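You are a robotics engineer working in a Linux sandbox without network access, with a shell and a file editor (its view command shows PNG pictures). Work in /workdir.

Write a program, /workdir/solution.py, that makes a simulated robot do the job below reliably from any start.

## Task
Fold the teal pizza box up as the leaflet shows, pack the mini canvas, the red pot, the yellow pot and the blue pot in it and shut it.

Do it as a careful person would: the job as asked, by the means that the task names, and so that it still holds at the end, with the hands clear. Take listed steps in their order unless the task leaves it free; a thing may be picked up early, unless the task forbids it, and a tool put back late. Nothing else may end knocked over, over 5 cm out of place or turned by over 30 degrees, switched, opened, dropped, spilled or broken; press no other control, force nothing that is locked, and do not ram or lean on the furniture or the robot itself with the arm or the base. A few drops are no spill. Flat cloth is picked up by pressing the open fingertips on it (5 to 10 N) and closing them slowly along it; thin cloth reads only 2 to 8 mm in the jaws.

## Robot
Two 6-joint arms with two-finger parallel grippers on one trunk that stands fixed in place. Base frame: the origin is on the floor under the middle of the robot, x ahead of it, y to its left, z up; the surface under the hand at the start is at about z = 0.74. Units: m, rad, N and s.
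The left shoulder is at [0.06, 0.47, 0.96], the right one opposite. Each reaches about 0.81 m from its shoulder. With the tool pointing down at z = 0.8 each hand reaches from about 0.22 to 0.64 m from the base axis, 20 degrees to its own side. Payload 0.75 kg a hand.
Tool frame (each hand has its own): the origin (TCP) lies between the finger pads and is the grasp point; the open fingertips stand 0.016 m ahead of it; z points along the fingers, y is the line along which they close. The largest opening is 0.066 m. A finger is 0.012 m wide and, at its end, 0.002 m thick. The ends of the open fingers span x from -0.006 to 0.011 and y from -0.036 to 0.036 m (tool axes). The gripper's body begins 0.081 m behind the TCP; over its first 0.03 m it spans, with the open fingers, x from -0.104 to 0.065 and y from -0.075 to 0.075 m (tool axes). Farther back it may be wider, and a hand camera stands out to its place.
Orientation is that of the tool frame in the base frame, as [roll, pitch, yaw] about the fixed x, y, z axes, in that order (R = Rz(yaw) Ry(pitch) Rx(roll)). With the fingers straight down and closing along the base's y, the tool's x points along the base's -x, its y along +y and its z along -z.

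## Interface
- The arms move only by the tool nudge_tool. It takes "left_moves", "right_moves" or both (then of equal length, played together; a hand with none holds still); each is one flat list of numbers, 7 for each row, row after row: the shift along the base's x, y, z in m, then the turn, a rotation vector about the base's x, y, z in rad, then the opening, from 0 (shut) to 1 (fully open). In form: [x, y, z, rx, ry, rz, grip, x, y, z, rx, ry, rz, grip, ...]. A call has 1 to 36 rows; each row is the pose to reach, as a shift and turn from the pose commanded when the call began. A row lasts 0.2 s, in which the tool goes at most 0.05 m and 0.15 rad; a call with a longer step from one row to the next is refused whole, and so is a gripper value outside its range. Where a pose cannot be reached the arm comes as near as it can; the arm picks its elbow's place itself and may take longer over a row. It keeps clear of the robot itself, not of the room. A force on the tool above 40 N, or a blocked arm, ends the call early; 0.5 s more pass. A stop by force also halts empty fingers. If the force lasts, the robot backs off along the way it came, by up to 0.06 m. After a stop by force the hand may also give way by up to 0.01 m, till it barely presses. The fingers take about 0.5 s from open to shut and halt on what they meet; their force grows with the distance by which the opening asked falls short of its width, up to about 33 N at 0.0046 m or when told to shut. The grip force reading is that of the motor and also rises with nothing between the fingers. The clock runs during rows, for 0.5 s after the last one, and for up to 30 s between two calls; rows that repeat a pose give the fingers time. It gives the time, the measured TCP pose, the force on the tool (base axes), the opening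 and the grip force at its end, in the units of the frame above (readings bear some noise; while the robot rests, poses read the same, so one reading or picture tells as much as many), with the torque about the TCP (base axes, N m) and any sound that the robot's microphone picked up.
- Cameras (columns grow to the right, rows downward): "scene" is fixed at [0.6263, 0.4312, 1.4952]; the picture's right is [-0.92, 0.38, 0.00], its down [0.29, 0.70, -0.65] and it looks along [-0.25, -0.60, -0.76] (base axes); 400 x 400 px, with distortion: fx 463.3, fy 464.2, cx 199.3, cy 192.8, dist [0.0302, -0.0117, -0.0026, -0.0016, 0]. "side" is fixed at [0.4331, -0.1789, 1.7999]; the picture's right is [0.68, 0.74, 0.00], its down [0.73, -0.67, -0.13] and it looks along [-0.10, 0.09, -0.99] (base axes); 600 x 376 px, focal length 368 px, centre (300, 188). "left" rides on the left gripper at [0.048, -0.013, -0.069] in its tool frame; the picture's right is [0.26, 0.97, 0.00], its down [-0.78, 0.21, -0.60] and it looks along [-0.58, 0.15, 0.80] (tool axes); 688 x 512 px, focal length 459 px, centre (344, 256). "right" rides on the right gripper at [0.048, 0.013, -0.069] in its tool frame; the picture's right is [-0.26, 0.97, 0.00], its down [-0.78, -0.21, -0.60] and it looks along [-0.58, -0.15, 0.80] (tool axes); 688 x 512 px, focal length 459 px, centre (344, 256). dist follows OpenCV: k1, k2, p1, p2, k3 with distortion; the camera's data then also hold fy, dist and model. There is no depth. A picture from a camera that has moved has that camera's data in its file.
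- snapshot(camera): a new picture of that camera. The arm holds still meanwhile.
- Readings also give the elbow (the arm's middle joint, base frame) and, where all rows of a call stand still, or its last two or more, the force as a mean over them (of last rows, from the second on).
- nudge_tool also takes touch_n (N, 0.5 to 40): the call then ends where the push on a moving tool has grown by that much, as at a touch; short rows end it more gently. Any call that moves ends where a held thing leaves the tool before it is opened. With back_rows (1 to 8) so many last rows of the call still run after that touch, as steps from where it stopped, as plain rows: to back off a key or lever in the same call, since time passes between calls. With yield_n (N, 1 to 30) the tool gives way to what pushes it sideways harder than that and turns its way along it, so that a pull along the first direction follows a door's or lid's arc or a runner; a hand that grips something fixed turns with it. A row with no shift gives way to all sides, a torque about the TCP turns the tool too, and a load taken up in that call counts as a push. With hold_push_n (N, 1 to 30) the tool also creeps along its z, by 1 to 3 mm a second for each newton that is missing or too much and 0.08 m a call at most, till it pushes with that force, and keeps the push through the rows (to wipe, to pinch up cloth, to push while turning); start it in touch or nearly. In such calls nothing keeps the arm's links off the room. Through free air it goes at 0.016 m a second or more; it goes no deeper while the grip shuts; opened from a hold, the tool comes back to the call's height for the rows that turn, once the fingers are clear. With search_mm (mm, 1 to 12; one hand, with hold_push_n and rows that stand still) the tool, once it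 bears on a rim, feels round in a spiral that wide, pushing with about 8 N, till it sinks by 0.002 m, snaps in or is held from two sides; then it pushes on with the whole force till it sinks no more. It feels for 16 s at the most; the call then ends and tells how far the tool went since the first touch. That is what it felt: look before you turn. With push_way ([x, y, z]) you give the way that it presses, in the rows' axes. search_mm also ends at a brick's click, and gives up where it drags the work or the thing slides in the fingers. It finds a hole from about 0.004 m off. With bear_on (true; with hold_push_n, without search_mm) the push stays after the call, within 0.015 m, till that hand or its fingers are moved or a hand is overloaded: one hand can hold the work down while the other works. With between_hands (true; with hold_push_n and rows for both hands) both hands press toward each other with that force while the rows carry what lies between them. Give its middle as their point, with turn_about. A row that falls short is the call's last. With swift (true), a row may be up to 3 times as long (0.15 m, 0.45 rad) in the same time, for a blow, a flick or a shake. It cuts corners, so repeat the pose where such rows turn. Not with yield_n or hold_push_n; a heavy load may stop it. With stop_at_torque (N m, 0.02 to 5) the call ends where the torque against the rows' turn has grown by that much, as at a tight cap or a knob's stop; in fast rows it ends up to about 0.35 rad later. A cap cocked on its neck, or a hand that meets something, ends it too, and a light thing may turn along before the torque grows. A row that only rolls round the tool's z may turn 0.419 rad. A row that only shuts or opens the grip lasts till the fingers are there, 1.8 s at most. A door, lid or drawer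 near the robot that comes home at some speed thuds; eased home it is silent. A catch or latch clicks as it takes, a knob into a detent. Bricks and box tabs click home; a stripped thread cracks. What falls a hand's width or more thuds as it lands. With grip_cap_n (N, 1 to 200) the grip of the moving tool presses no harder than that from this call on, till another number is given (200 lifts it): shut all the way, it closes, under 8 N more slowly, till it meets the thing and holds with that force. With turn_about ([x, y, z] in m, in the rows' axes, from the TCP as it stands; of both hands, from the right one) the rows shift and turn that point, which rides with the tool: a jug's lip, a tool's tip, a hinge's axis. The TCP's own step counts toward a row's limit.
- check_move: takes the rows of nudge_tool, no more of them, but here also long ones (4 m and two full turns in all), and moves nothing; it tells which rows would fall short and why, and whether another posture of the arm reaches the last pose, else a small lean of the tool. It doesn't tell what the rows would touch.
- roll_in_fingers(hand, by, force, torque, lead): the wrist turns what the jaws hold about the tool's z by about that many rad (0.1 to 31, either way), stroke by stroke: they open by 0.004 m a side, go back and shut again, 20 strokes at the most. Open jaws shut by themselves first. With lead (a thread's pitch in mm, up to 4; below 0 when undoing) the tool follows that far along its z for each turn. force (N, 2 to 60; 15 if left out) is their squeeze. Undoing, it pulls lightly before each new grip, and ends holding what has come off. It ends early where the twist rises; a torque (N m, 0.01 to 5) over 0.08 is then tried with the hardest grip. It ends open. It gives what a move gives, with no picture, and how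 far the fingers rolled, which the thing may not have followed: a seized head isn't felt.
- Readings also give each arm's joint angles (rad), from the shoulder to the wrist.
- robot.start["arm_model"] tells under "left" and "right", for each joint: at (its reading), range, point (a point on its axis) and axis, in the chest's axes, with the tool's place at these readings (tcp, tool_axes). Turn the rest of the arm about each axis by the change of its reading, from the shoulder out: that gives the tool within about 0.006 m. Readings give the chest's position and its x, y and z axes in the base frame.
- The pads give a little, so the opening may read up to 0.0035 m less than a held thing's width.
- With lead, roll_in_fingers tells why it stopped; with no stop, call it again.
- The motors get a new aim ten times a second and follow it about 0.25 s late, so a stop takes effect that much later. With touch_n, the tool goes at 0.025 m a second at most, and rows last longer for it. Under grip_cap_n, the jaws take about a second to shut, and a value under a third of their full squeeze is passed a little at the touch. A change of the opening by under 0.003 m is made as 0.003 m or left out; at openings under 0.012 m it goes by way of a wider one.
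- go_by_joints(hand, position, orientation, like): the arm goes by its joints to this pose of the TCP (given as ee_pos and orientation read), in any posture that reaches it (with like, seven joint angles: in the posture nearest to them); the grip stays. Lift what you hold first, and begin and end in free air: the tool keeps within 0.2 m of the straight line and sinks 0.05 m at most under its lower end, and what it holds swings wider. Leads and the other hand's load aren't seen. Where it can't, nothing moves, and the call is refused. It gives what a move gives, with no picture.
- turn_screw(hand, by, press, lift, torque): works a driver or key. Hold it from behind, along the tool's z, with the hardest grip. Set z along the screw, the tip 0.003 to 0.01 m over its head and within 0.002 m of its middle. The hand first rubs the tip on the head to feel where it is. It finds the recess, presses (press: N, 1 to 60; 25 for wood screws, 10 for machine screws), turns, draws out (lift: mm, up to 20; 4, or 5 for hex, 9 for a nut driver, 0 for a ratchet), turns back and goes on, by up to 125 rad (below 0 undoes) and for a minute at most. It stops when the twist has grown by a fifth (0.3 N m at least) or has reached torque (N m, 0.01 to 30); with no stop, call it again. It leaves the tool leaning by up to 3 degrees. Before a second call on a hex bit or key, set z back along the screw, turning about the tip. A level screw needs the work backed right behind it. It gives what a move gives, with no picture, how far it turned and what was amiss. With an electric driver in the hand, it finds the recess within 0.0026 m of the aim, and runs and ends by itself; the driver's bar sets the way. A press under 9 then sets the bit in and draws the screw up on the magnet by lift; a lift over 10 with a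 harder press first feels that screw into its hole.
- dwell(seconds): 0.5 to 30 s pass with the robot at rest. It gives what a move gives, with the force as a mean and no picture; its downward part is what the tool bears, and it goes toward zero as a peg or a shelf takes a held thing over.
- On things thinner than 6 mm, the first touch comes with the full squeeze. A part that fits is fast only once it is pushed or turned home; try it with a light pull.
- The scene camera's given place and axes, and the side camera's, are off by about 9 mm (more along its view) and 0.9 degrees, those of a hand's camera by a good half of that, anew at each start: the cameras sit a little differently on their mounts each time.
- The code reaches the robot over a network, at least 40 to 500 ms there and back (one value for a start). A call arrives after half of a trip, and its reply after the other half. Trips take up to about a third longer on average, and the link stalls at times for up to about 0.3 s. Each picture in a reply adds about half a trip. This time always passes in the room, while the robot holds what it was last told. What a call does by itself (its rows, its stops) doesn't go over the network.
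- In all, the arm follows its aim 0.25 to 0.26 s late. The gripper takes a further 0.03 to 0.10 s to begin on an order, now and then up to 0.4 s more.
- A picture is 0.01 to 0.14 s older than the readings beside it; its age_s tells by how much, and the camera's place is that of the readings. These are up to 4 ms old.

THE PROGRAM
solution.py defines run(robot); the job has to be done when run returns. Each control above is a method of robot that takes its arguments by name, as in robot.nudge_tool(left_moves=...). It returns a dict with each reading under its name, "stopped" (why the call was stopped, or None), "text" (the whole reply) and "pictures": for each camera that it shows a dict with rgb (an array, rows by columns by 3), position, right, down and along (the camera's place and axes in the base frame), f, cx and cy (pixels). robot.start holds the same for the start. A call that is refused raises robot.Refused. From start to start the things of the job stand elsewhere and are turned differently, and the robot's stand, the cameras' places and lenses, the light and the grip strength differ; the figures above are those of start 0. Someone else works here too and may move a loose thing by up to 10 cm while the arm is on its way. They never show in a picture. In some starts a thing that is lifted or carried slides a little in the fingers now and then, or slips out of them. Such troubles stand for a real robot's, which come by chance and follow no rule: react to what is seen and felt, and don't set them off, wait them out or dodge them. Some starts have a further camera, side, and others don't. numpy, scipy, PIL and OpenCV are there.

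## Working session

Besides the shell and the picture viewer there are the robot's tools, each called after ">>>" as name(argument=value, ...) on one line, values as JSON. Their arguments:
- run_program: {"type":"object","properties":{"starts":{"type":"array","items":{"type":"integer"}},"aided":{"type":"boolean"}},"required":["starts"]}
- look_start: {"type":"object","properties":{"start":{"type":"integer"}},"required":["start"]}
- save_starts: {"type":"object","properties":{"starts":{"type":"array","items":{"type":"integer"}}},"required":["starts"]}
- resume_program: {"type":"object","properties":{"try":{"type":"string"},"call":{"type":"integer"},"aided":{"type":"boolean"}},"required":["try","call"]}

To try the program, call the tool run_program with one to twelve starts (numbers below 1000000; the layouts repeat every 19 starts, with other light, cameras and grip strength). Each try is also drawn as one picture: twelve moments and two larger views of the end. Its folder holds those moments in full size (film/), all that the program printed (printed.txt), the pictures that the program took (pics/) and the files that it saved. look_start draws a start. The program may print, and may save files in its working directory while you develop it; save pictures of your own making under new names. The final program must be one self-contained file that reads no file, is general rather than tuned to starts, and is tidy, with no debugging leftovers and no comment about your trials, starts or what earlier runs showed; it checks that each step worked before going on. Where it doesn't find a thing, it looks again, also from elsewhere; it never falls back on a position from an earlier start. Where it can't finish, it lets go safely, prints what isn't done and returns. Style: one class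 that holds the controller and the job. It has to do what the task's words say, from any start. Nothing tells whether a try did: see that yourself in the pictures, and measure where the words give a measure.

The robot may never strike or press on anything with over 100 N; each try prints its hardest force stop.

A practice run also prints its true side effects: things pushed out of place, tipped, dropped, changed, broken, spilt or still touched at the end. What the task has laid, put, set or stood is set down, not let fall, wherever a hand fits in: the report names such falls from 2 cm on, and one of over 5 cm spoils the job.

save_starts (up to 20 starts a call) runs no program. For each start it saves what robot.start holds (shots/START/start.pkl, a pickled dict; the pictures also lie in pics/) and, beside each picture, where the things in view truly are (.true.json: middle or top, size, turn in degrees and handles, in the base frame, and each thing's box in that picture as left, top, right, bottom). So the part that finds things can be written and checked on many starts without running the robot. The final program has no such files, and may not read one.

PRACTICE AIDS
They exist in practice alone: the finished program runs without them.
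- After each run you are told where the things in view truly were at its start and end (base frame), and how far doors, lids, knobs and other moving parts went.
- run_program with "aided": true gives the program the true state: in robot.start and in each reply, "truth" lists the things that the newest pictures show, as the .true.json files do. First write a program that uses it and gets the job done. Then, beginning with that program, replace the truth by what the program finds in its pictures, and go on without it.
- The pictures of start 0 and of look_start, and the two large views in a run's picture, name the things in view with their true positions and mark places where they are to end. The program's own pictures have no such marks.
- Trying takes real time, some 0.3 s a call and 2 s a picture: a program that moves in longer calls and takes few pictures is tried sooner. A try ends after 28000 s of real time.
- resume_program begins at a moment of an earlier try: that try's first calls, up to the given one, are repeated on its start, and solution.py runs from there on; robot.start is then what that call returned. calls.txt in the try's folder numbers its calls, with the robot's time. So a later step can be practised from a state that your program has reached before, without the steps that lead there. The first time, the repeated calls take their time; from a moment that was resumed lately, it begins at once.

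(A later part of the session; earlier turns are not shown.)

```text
truly, at the start (base frame, m): teal pizza box middle [0.505, -0.002, 0.741], turned -173.0 degrees; mini canvas middle [0.342, 0.317, 0.749], turned -88.0 degrees; teal pizza box inside top [0.505, -0.004, 0.743], turned -173.0 degrees; red pot middle [0.538, 0.286, 0.75], turned -21.0 degrees; yellow pot middle [0.465, 0.304, 0.75], turned 8.0 degrees; blue pot middle [0.352, 0.211, 0.75], turned 123.0 degrees; teal pizza box inner wall middle [0.484, 0.171, 0.741], turned to 0.0 degrees (shut 90.0, open 0.0); teal pizza box right front ear middle [0.38, 0.101, 0.741], turned to -0.0 degrees (shut 90.0, open 0.0); teal pizza box wall top middle [0.488, 0.143, 0.741], turned to -0.0 degrees (shut 90.0, open 0.0); teal pizza box right side middle [0.394, -0.015, 0.741], turned to 0.0 degrees (shut 90.0, open 0.0); teal pizza box front wall middle [0.491, 0.114, 0.741], turned to -0.0 degrees (shut 90.0, open 0.0); teal pizza box right back ear middle [0.408, -0.131, 0.741], turned to 0.0 degrees (shut 90.0, open 0.0); teal pizza box left front ear middle [0.602, 0.128, 0.741], turned to -0.0 degrees (shut 90.0, open 0.0); teal pizza box back wall middle [0.519, -0.118, 0.741], turned to -0.0 degrees (shut 90.0, open 0.0); teal pizza box right lid wing middle [0.432, -0.245, 0.741], turned to 0.0 degrees (shut 90.0, open 0.0); teal pizza box lid middle [0.533, -0.23, 0.741], turned to 0.0 degrees (shut 90.0, open 0.0)
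truly, at the end (base frame, m): teal pizza box middle [0.393, -0.01, 0.741], turned 165.0 degrees; mini canvas middle [0.357, -0.032, 0.752], turned 165.0 degrees; teal pizza box inside top [0.392, -0.012, 0.743], turned 165.0 degrees; red pot middle [0.418, -0.049, 0.753], turned -90.0 degrees; yellow pot middle [0.436, 0.021, 0.753], turned -76.0 degrees; blue pot middle [0.371, 0.041, 0.753], turned 59.0 degrees; teal pizza box back wall middle [0.369, -0.1, 0.767], turned to 87.7 degrees (shut 90.0, open 0.0); teal pizza box right front ear middle [0.359, 0.09, 0.767], turned to 89.6 degrees (shut 90.0, open 0.0); teal pizza box right back ear middle [0.314, -0.081, 0.767], turned to 89.5 degrees (shut 90.0, open 0.0); teal pizza box wall top middle [0.415, 0.076, 0.793], turned to 88.8 degrees (shut 90.0, open 0.0); teal pizza box left back ear middle [0.426, -0.11, 0.767], turned to 89.5 degrees (shut 90.0, open 0.0); teal pizza box front wall middle [0.416, 0.079, 0.767], turned to 89.4 degrees (shut 90.0, open 0.0); teal pizza box inner wall middle [0.414, 0.072, 0.768], turned to 90.4 degrees (shut 90.0, open 0.0); teal pizza box lid flap middle [0.413, 0.068, 0.765], turned to 85.3 degrees (shut 90.0, open 0.0); teal pizza box lid middle [0.391, -0.017, 0.789], turned to 94.5 degrees (shut 90.0, open 0.0); teal pizza box right side middle [0.309, 0.012, 0.767], turned to 89.6 degrees (shut 90.0, open 0.0)
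truly, parts that move: teal pizza box inner wall turns from 90 (shut) to 0 (open) degrees: 0 at the start, 0 to 108.2 on the way, 90.4 at the end; teal pizza box right front ear turns from 90 (shut) to 0 (open) degrees: -0 at the start, -27.8 to 149.6 on the way, 89.6 at the end; teal pizza box wall top turns from 90 (shut) to 0 (open) degrees: -0 at the start, -0.5 to 98.3 on the way, 88.8 at the end; teal pizza box right side turns from 90 (shut) to 0 (open) degrees: 0 at the start, 0 to 148.1 on the way, 89.6 at the end; teal pizza box front wall turns from 90 (shut) to 0 (open) degrees: -0 at the start, -0.1 to 90.6 on the way, 89.4 at the end; teal pizza box right back ear turns from 90 (shut) to 0 (open) degrees: 0 at the start, -27.8 to 150.3 on the way, 89.5 at the end; teal pizza box left front ear turns from 90 (shut) to 0 (open) degrees: -0 at the start, -27.8 to 148.8 on the way, 89.6 at the end; teal pizza box back wall turns from 90 (shut) to 0 (open) degrees: -0 at the start, -0.9 to 90.5 on the way, 87.7 at the end
The box is folded, packed and shut.

start 1045: the program ran to its end; ended at 1496 s after 700 calls; force stops 0; side effects: none; picture: runs/099_start1045/film.png
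truly, at the start (base frame, m): teal pizza box middle [0.285, -0.173, 0.741], turned 147.0 degrees; mini canvas middle [0.594, -0.101, 0.749], turned 26.0 degrees; teal pizza box inside top [0.284, -0.174, 0.743], turned 147.0 degrees; red pot middle [0.593, 0.11, 0.75], turned -42.0 degrees; yellow pot middle [0.407, 0.128, 0.75], turned 27.0 degrees; blue pot middle [0.509, 0.05, 0.75], turned -168.0 degrees; teal pizza box left side middle [0.378, -0.235, 0.741], turned to 0.0 degrees (shut 90.0, open 0.0); teal pizza box left front ear middle [0.443, -0.136, 0.741], turned to -0.0 degrees (shut 90.0, open 0.0); teal pizza box left back ear middle [0.314, -0.332, 0.741], turned to 0.0 degrees (shut 90.0, open 0.0); teal pizza box front wall middle [0.349, -0.075, 0.741], turned to -0.0 degrees (shut 90.0, open 0.0); teal pizza box back wall middle [0.22, -0.271, 0.741], turned to -0.0 degrees (shut 90.0, open 0.0); teal pizza box wall top middle [0.365, -0.051, 0.741], turned to -0.0 degrees (shut 90.0, open 0.0); teal pizza box inner wall middle [0.381, -0.027, 0.741], turned to 0.0 degrees (shut 90.0, open 0.0); teal pizza box right front ear middle [0.256, -0.013, 0.741], turned to -0.0 degrees (shut 90.0, open 0.0); teal pizza box right side middle [0.191, -0.111, 0.741], turned to 0.0 degrees (shut 90.0, open 0.0); teal pizza box left lid wing middle [0.242, -0.423, 0.741], turned to 0.0 degrees (shut 90.0, open 0.0)
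truly, at the end (base frame, m): teal pizza box middle [0.395, -0.014, 0.741], turned 164.0 degrees; mini canvas middle [0.361, -0.036, 0.752], turned -15.0 degrees; teal pizza box inside top [0.395, -0.015, 0.743], turned 164.0 degrees; red pot middle [0.422, -0.049, 0.753], turned -114.0 degrees; yellow pot middle [0.436, 0.014, 0.753], turned -35.0 degrees; blue pot middle [0.374, 0.041, 0.753], turned 129.0 degrees; teal pizza box back wall middle [0.369, -0.103, 0.767], turned to 87.6 degrees (shut 90.0, open 0.0); teal pizza box right front ear middle [0.365, 0.087, 0.767], turned to 89.6 degrees (shut 90.0, open 0.0); teal pizza box left back ear middle [0.426, -0.115, 0.767], turned to 89.5 degrees (shut 90.0, open 0.0); teal pizza box wall top middle [0.42, 0.071, 0.793], turned to 85.9 degrees (shut 90.0, open 0.0); teal pizza box front wall middle [0.421, 0.074, 0.767], turned to 89.5 degrees (shut 90.0, open 0.0); teal pizza box inner wall middle [0.419, 0.068, 0.768], turned to 93.3 degrees (shut 90.0, open 0.0); teal pizza box lid flap middle [0.417, 0.063, 0.766], turned to 85.7 degrees (shut 90.0, open 0.0); teal pizza box lid middle [0.393, -0.021, 0.79], turned to 94.1 degrees (shut 90.0, open 0.0); teal pizza box right side middle [0.312, 0.01, 0.767], turned to 89.6 degrees (shut 90.0, open 0.0); teal pizza box right lid wing middle [0.315, 0.005, 0.77], turned to 88.7 degrees (shut 90.0, open 0.0)
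truly, parts that move: teal pizza box left side turns from 90 (shut) to 0 (open) degrees: 0 at the start, 0 to 148.2 on the way, 89.6 at the end; teal pizza box left front ear turns from 90 (shut) to 0 (open) degrees: -0 at the start, -27.8 to 148.9 on the way, 89.6 at the end; teal pizza box left back ear turns from 90 (shut) to 0 (open) degrees: 0 at the start, -27.8 to 148.1 on the way, 89.5 at the end; teal pizza box front wall turns from 90 (shut) to 0 (open) degrees: -0 at the start, -0.1 to 90.6 on the way, 89.5 at the end; teal pizza box back wall turns from 90 (shut) to 0 (open) degrees: -0 at the start, -1.2 to 90.5 on the way, 87.6 at the end; teal pizza box wall top turns from 90 (shut) to 0 (open) degrees: -0 at the start, -0.5 to 98.3 on the way, 85.9 at the end; teal pizza box inner wall turns from 90 (shut) to 0 (open) degrees: 0 at the start, -0.4 to 108.6 on the way, 93.3 at the end; teal pizza box right front ear turns from 90 (shut) to 0 (open) degrees: -0 at the start, -43.7 to 149.5 on the way, 89.6 at the end
The box is folded, packed and shut.

start 1046: the program ran to its end; ended at 1272 s after 641 calls; force stops 0; side effects: none; picture: runs/099_start1046/film.png
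truly, at the start (base frame, m): teal pizza box middle [0.4, -0.052, 0.741], turned -169.0 degrees; mini canvas middle [0.441, 0.362, 0.749], turned 84.0 degrees; teal pizza box inside top [0.4, -0.054, 0.743], turned -169.0 degrees; red pot middle [0.559, 0.237, 0.75], turned 165.0 degrees; yellow pot middle [0.314, 0.322, 0.75], turned -98.0 degrees; blue pot middle [0.449, 0.219, 0.75], turned -108.0 degrees; teal pizza box right side middle [0.29, -0.075, 0.741], turned to 0.0 degrees (shut 90.0, open 0.0); teal pizza box front wall middle [0.376, 0.062, 0.741], turned to -0.0 degrees (shut 90.0, open 0.0); teal pizza box right front ear middle [0.267, 0.04, 0.741], turned to -0.0 degrees (shut 90.0, open 0.0); teal pizza box back wall middle [0.423, -0.167, 0.741], turned to -0.0 degrees (shut 90.0, open 0.0); teal pizza box right back ear middle [0.313, -0.189, 0.741], turned to 0.0 degrees (shut 90.0, open 0.0); teal pizza box wall top middle [0.371, 0.091, 0.741], turned to -0.0 degrees (shut 90.0, open 0.0); teal pizza box left side middle [0.51, -0.03, 0.741], turned to 0.0 degrees (shut 90.0, open 0.0); teal pizza box inner wall middle [0.365, 0.119, 0.741], turned to 0.0 degrees (shut 90.0, open 0.0); teal pizza box left front ear middle [0.486, 0.085, 0.741], turned to -0.0 degrees (shut 90.0, open 0.0); teal pizza box left back ear middle [0.533, -0.145, 0.741], turned to 0.0 degrees (shut 90.0, open 0.0)
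truly, at the end (base frame, m): teal pizza box middle [0.394, -0.012, 0.741], turned 164.0 degrees; mini canvas middle [0.361, -0.029, 0.752], turned -15.0 degrees; teal pizza box inside top [0.394, -0.013, 0.743], turned 164.0 degrees; red pot middle [0.421, -0.049, 0.753], turned 100.0 degrees; yellow pot middle [0.436, 0.018, 0.753], turned -172.0 degrees; blue pot middle [0.374, 0.041, 0.753], turned 180.0 degrees; teal pizza box back wall middle [0.369, -0.101, 0.767], turned to 87.6 degrees (shut 90.0, open 0.0); teal pizza box right front ear middle [0.363, 0.089, 0.767], turned to 89.6 degrees (shut 90.0, open 0.0); teal pizza box right back ear middle [0.314, -0.081, 0.767], turned to 89.5 degrees (shut 90.0, open 0.0); teal pizza box left back ear middle [0.426, -0.113, 0.767], turned to 89.5 degrees (shut 90.0, open 0.0); teal pizza box wall top middle [0.418, 0.073, 0.793], turned to 87.6 degrees (shut 90.0, open 0.0); teal pizza box front wall middle [0.419, 0.077, 0.767], turned to 89.4 degrees (shut 90.0, open 0.0); teal pizza box inner wall middle [0.417, 0.07, 0.768], turned to 91.6 degrees (shut 90.0, open 0.0); teal pizza box lid flap middle [0.416, 0.065, 0.765], turned to 85.5 degrees (shut 90.0, open 0.0); teal pizza box lid middle [0.392, -0.019, 0.79], turned to 94.3 degrees (shut 90.0, open 0.0); teal pizza box right side middle [0.311, 0.012, 0.767], turned to 89.6 degrees (shut 90.0, open 0.0)
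truly, parts that move: teal pizza box right side turns from 90 (shut) to 0 (open) degrees: 0 at the start, 0 to 151.5 on the way, 89.6 at the end; teal pizza box front wall turns from 90 (shut) to 0 (open) degrees: -0 at the start, -0 to 90.6 on the way, 89.4 at the end; teal pizza box right front ear turns from 90 (shut) to 0 (open) degrees: -0 at the start, -40.4 to 149.3 on the way, 89.6 at the end; teal pizza box back wall turns from 90 (shut) to 0 (open) degrees: -0 at the start, -1.3 to 90.5 on the way, 87.6 at the end; teal pizza box right back ear turns from 90 (shut) to 0 (open) degrees: 0 at the start, -40.8 to 149.5 on the way, 89.5 at the end; teal pizza box wall top turns from 90 (shut) to 0 (open) degrees: -0 at the start, -0.4 to 98.3 on the way, 87.6 at the end; teal pizza box left side turns from 90 (shut) to 0 (open) degrees: 0 at the start, 0 to 148.5 on the way, 89.6 at the end; teal pizza box inner wall turns from 90 (shut) to 0 (open) degrees: 0 at the start, 0 to 109.9 on the way, 91.6 at the end
The box is folded, packed and shut.

start 1047: the program ran to its end; ended at 1261 s after 686 calls; force stops 0; side effects: none; picture: runs/099_start1047/film.png
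truly, at the start (base frame, m): teal pizza box middle [0.31, -0.181, 0.741], turned 157.0 degrees; mini canvas middle [0.603, 0.239, 0.749], turned -50.0 degrees; teal pizza box inside top [0.309, -0.182, 0.743], turned 157.0 degrees; red pot middle [0.365, 0.129, 0.75], turned 47.0 degrees; yellow pot middle [0.526, 0.153, 0.75], turned 160.0 degrees; blue pot middle [0.455, 0.03, 0.75], turned -26.0 degrees; teal pizza box right front ear middle [0.254, -0.028, 0.741], turned to -0.0 degrees (shut 90.0, open 0.0); teal pizza box front wall middle [0.357, -0.073, 0.741], turned to -0.0 degrees (shut 90.0, open 0.0); teal pizza box right side middle [0.207, -0.136, 0.741], turned to 0.0 degrees (shut 90.0, open 0.0); teal pizza box wall top middle [0.368, -0.047, 0.741], turned to -0.0 degrees (shut 90.0, open 0.0); teal pizza box inner wall middle [0.38, -0.021, 0.741], turned to 0.0 degrees (shut 90.0, open 0.0); teal pizza box left front ear middle [0.46, -0.118, 0.741], turned to -0.0 degrees (shut 90.0, open 0.0); teal pizza box left side middle [0.413, -0.226, 0.741], turned to 0.0 degrees (shut 90.0, open 0.0); teal pizza box right back ear middle [0.161, -0.243, 0.741], turned to 0.0 degrees (shut 90.0, open 0.0); teal pizza box back wall middle [0.263, -0.288, 0.741], turned to -0.0 degrees (shut 90.0, open 0.0); teal pizza box left back ear middle [0.366, -0.333, 0.741], turned to 0.0 degrees (shut 90.0, open 0.0)
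truly, at the end (base frame, m): teal pizza box middle [0.392, -0.005, 0.741], turned 166.0 degrees; mini canvas middle [0.357, -0.03, 0.752], turned 166.0 degrees; teal pizza box inside top [0.391, -0.007, 0.743], turned 166.0 degrees; red pot middle [0.419, -0.046, 0.753], turned -10.0 degrees; yellow pot middle [0.433, 0.021, 0.753], turned 89.0 degrees; blue pot middle [0.368, 0.045, 0.753], turned -82.0 degrees; teal pizza box back wall middle [0.369, -0.095, 0.767], turned to 87.7 degrees (shut 90.0, open 0.0); teal pizza box right front ear middle [0.358, 0.094, 0.767], turned to 89.6 degrees (shut 90.0, open 0.0); teal pizza box right back ear middle [0.314, -0.077, 0.767], turned to 89.5 degrees (shut 90.0, open 0.0); teal pizza box wall top middle [0.414, 0.08, 0.792], turned to 91.0 degrees (shut 90.0, open 0.0); teal pizza box left back ear middle [0.426, -0.106, 0.767], turned to 89.5 degrees (shut 90.0, open 0.0); teal pizza box front wall middle [0.414, 0.084, 0.767], turned to 89.4 degrees (shut 90.0, open 0.0); teal pizza box inner wall middle [0.413, 0.077, 0.767], turned to 88.2 degrees (shut 90.0, open 0.0); teal pizza box lid flap middle [0.412, 0.072, 0.765], turned to 85.3 degrees (shut 90.0, open 0.0); teal pizza box lid middle [0.39, -0.012, 0.789], turned to 94.4 degrees (shut 90.0, open 0.0); teal pizza box right side middle [0.308, 0.016, 0.767], turned to 89.6 degrees (shut 90.0, open 0.0)
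truly, parts that move: teal pizza box right front ear turns from 90 (shut) to 0 (open) degrees: -0 at the start, -40.3 to 149.4 on the way, 89.6 at the end; teal pizza box front wall turns from 90 (shut) to 0 (open) degrees: -0 at the start, -0.1 to 90.6 on the way, 89.4 at the end; teal pizza box right side turns from 90 (shut) to 0 (open) degrees: 0 at the start, 0 to 151.5 on the way, 89.6 at the end; teal pizza box wall top turns from 90 (shut) to 0 (open) degrees: -0 at the start, -0.4 to 98.2 on the way, 91 at the end; teal pizza box inner wall turns from 90 (shut) to 0 (open) degrees: 0 at the start, -0.3 to 107.1 on the way, 88.2 at the end; teal pizza box left front ear turns from 90 (shut) to 0 (open) degrees: -0 at the start, -27.9 to 149.1 on the way, 89.6 at the end; teal pizza box left side turns from 90 (shut) to 0 (open) degrees: 0 at the start, 0 to 148.4 on the way, 89.6 at the end; teal pizza box right back ear turns from 90 (shut) to 0 (open) degrees: 0 at the start, -40.8 to 149.8 on the way, 89.5 at the end
The box is folded, packed and shut.
```

```bash
cd /workdir && cat tl.py | head -30; ls runs/099_start1037 runs/099_start1037/pics | tail -30; for s in 1036 1037; do grep -n -i "force\|stop" runs/099_start$s/calls.txt | head -5; done; cat runs/099_start1037/printed.txt
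```

```text
import sys,glob,cv2,numpy as np,os
d=sys.argv[1]; fs=sorted(glob.glob(f'runs/{d}/pics/*.png')); a,b=int(sys.argv[2]),int(sys.argv[3]); cols=int(sys.argv[4]) if len(sys.argv)>4 else 3
fs=fs[a:b or None]; I=[]
for f in fs:
    im=cv2.imread(f); im=(255*(im/255)**.65).astype(np.uint8); w=1500//cols; im=cv2.resize(im,(w,w*512//688),interpolation=cv2.INTER_AREA); cv2.putText(im,os.path.basename(f),(5,18),0,.6,(0,255,255),2); I.append(im)
while len(I)%cols: I.append(I[0]*0)
cv2.imwrite('v/a.png',np.vstack([np.hstack(I[i:i+cols]) for i in range(0,len(I),cols)]))
652_left.json
652_left.png
654_left.json
654_left.png
667_left.json
667_left.png
670_left.json
670_left.png
673_left.json
673_left.png
676_left.json
676_left.png
678_left.json
678_left.png
690_left.json
690_left.png
693_left.json
693_left.png
698_right.json
698_right.png
701_left.json
701_left.png
713_right.json
713_right.png
716_left.json
716_left.png
741_right.json
741_right.png
746_left.json
746_left.png
The box is folded, packed and shut.
```

View /workdir/runs/099_start1037/film.png

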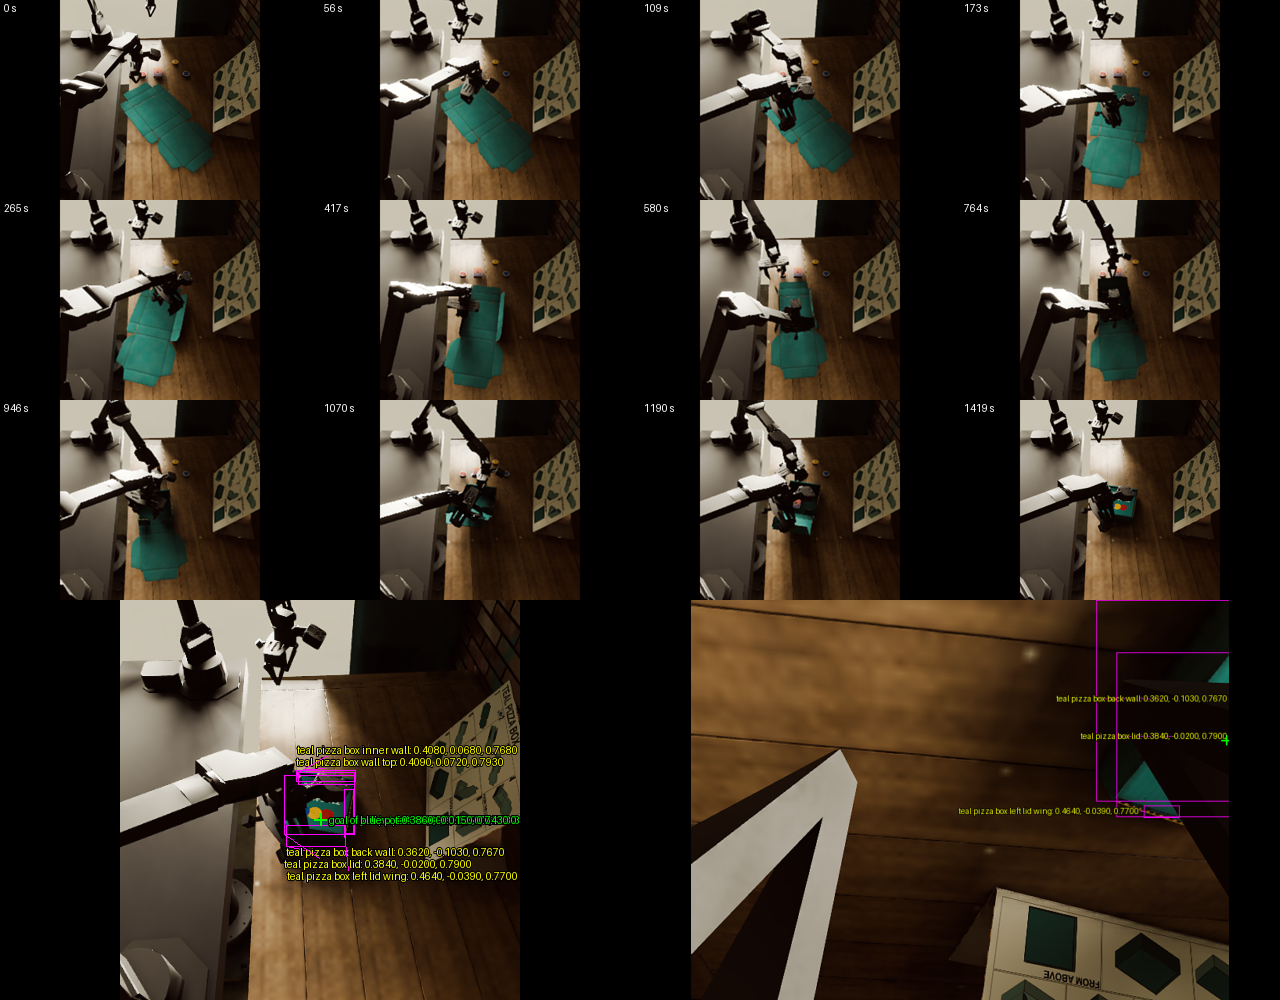

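```bash
cd /workdir && python tl.py 099_start1037 -12 0 3; head -5 runs/099_start1037/calls.txt | cut -c1-200; ls runs/099_start1037
```

```text
1 1.2 s nudge_tool
2 2.2 s go_by_joints
3 4.1 s nudge_tool
4 5.4 s nudge_tool
5 6.5 s go_by_joints
calls.txt
film
film.png
pics
printed.txt
solution.py
```

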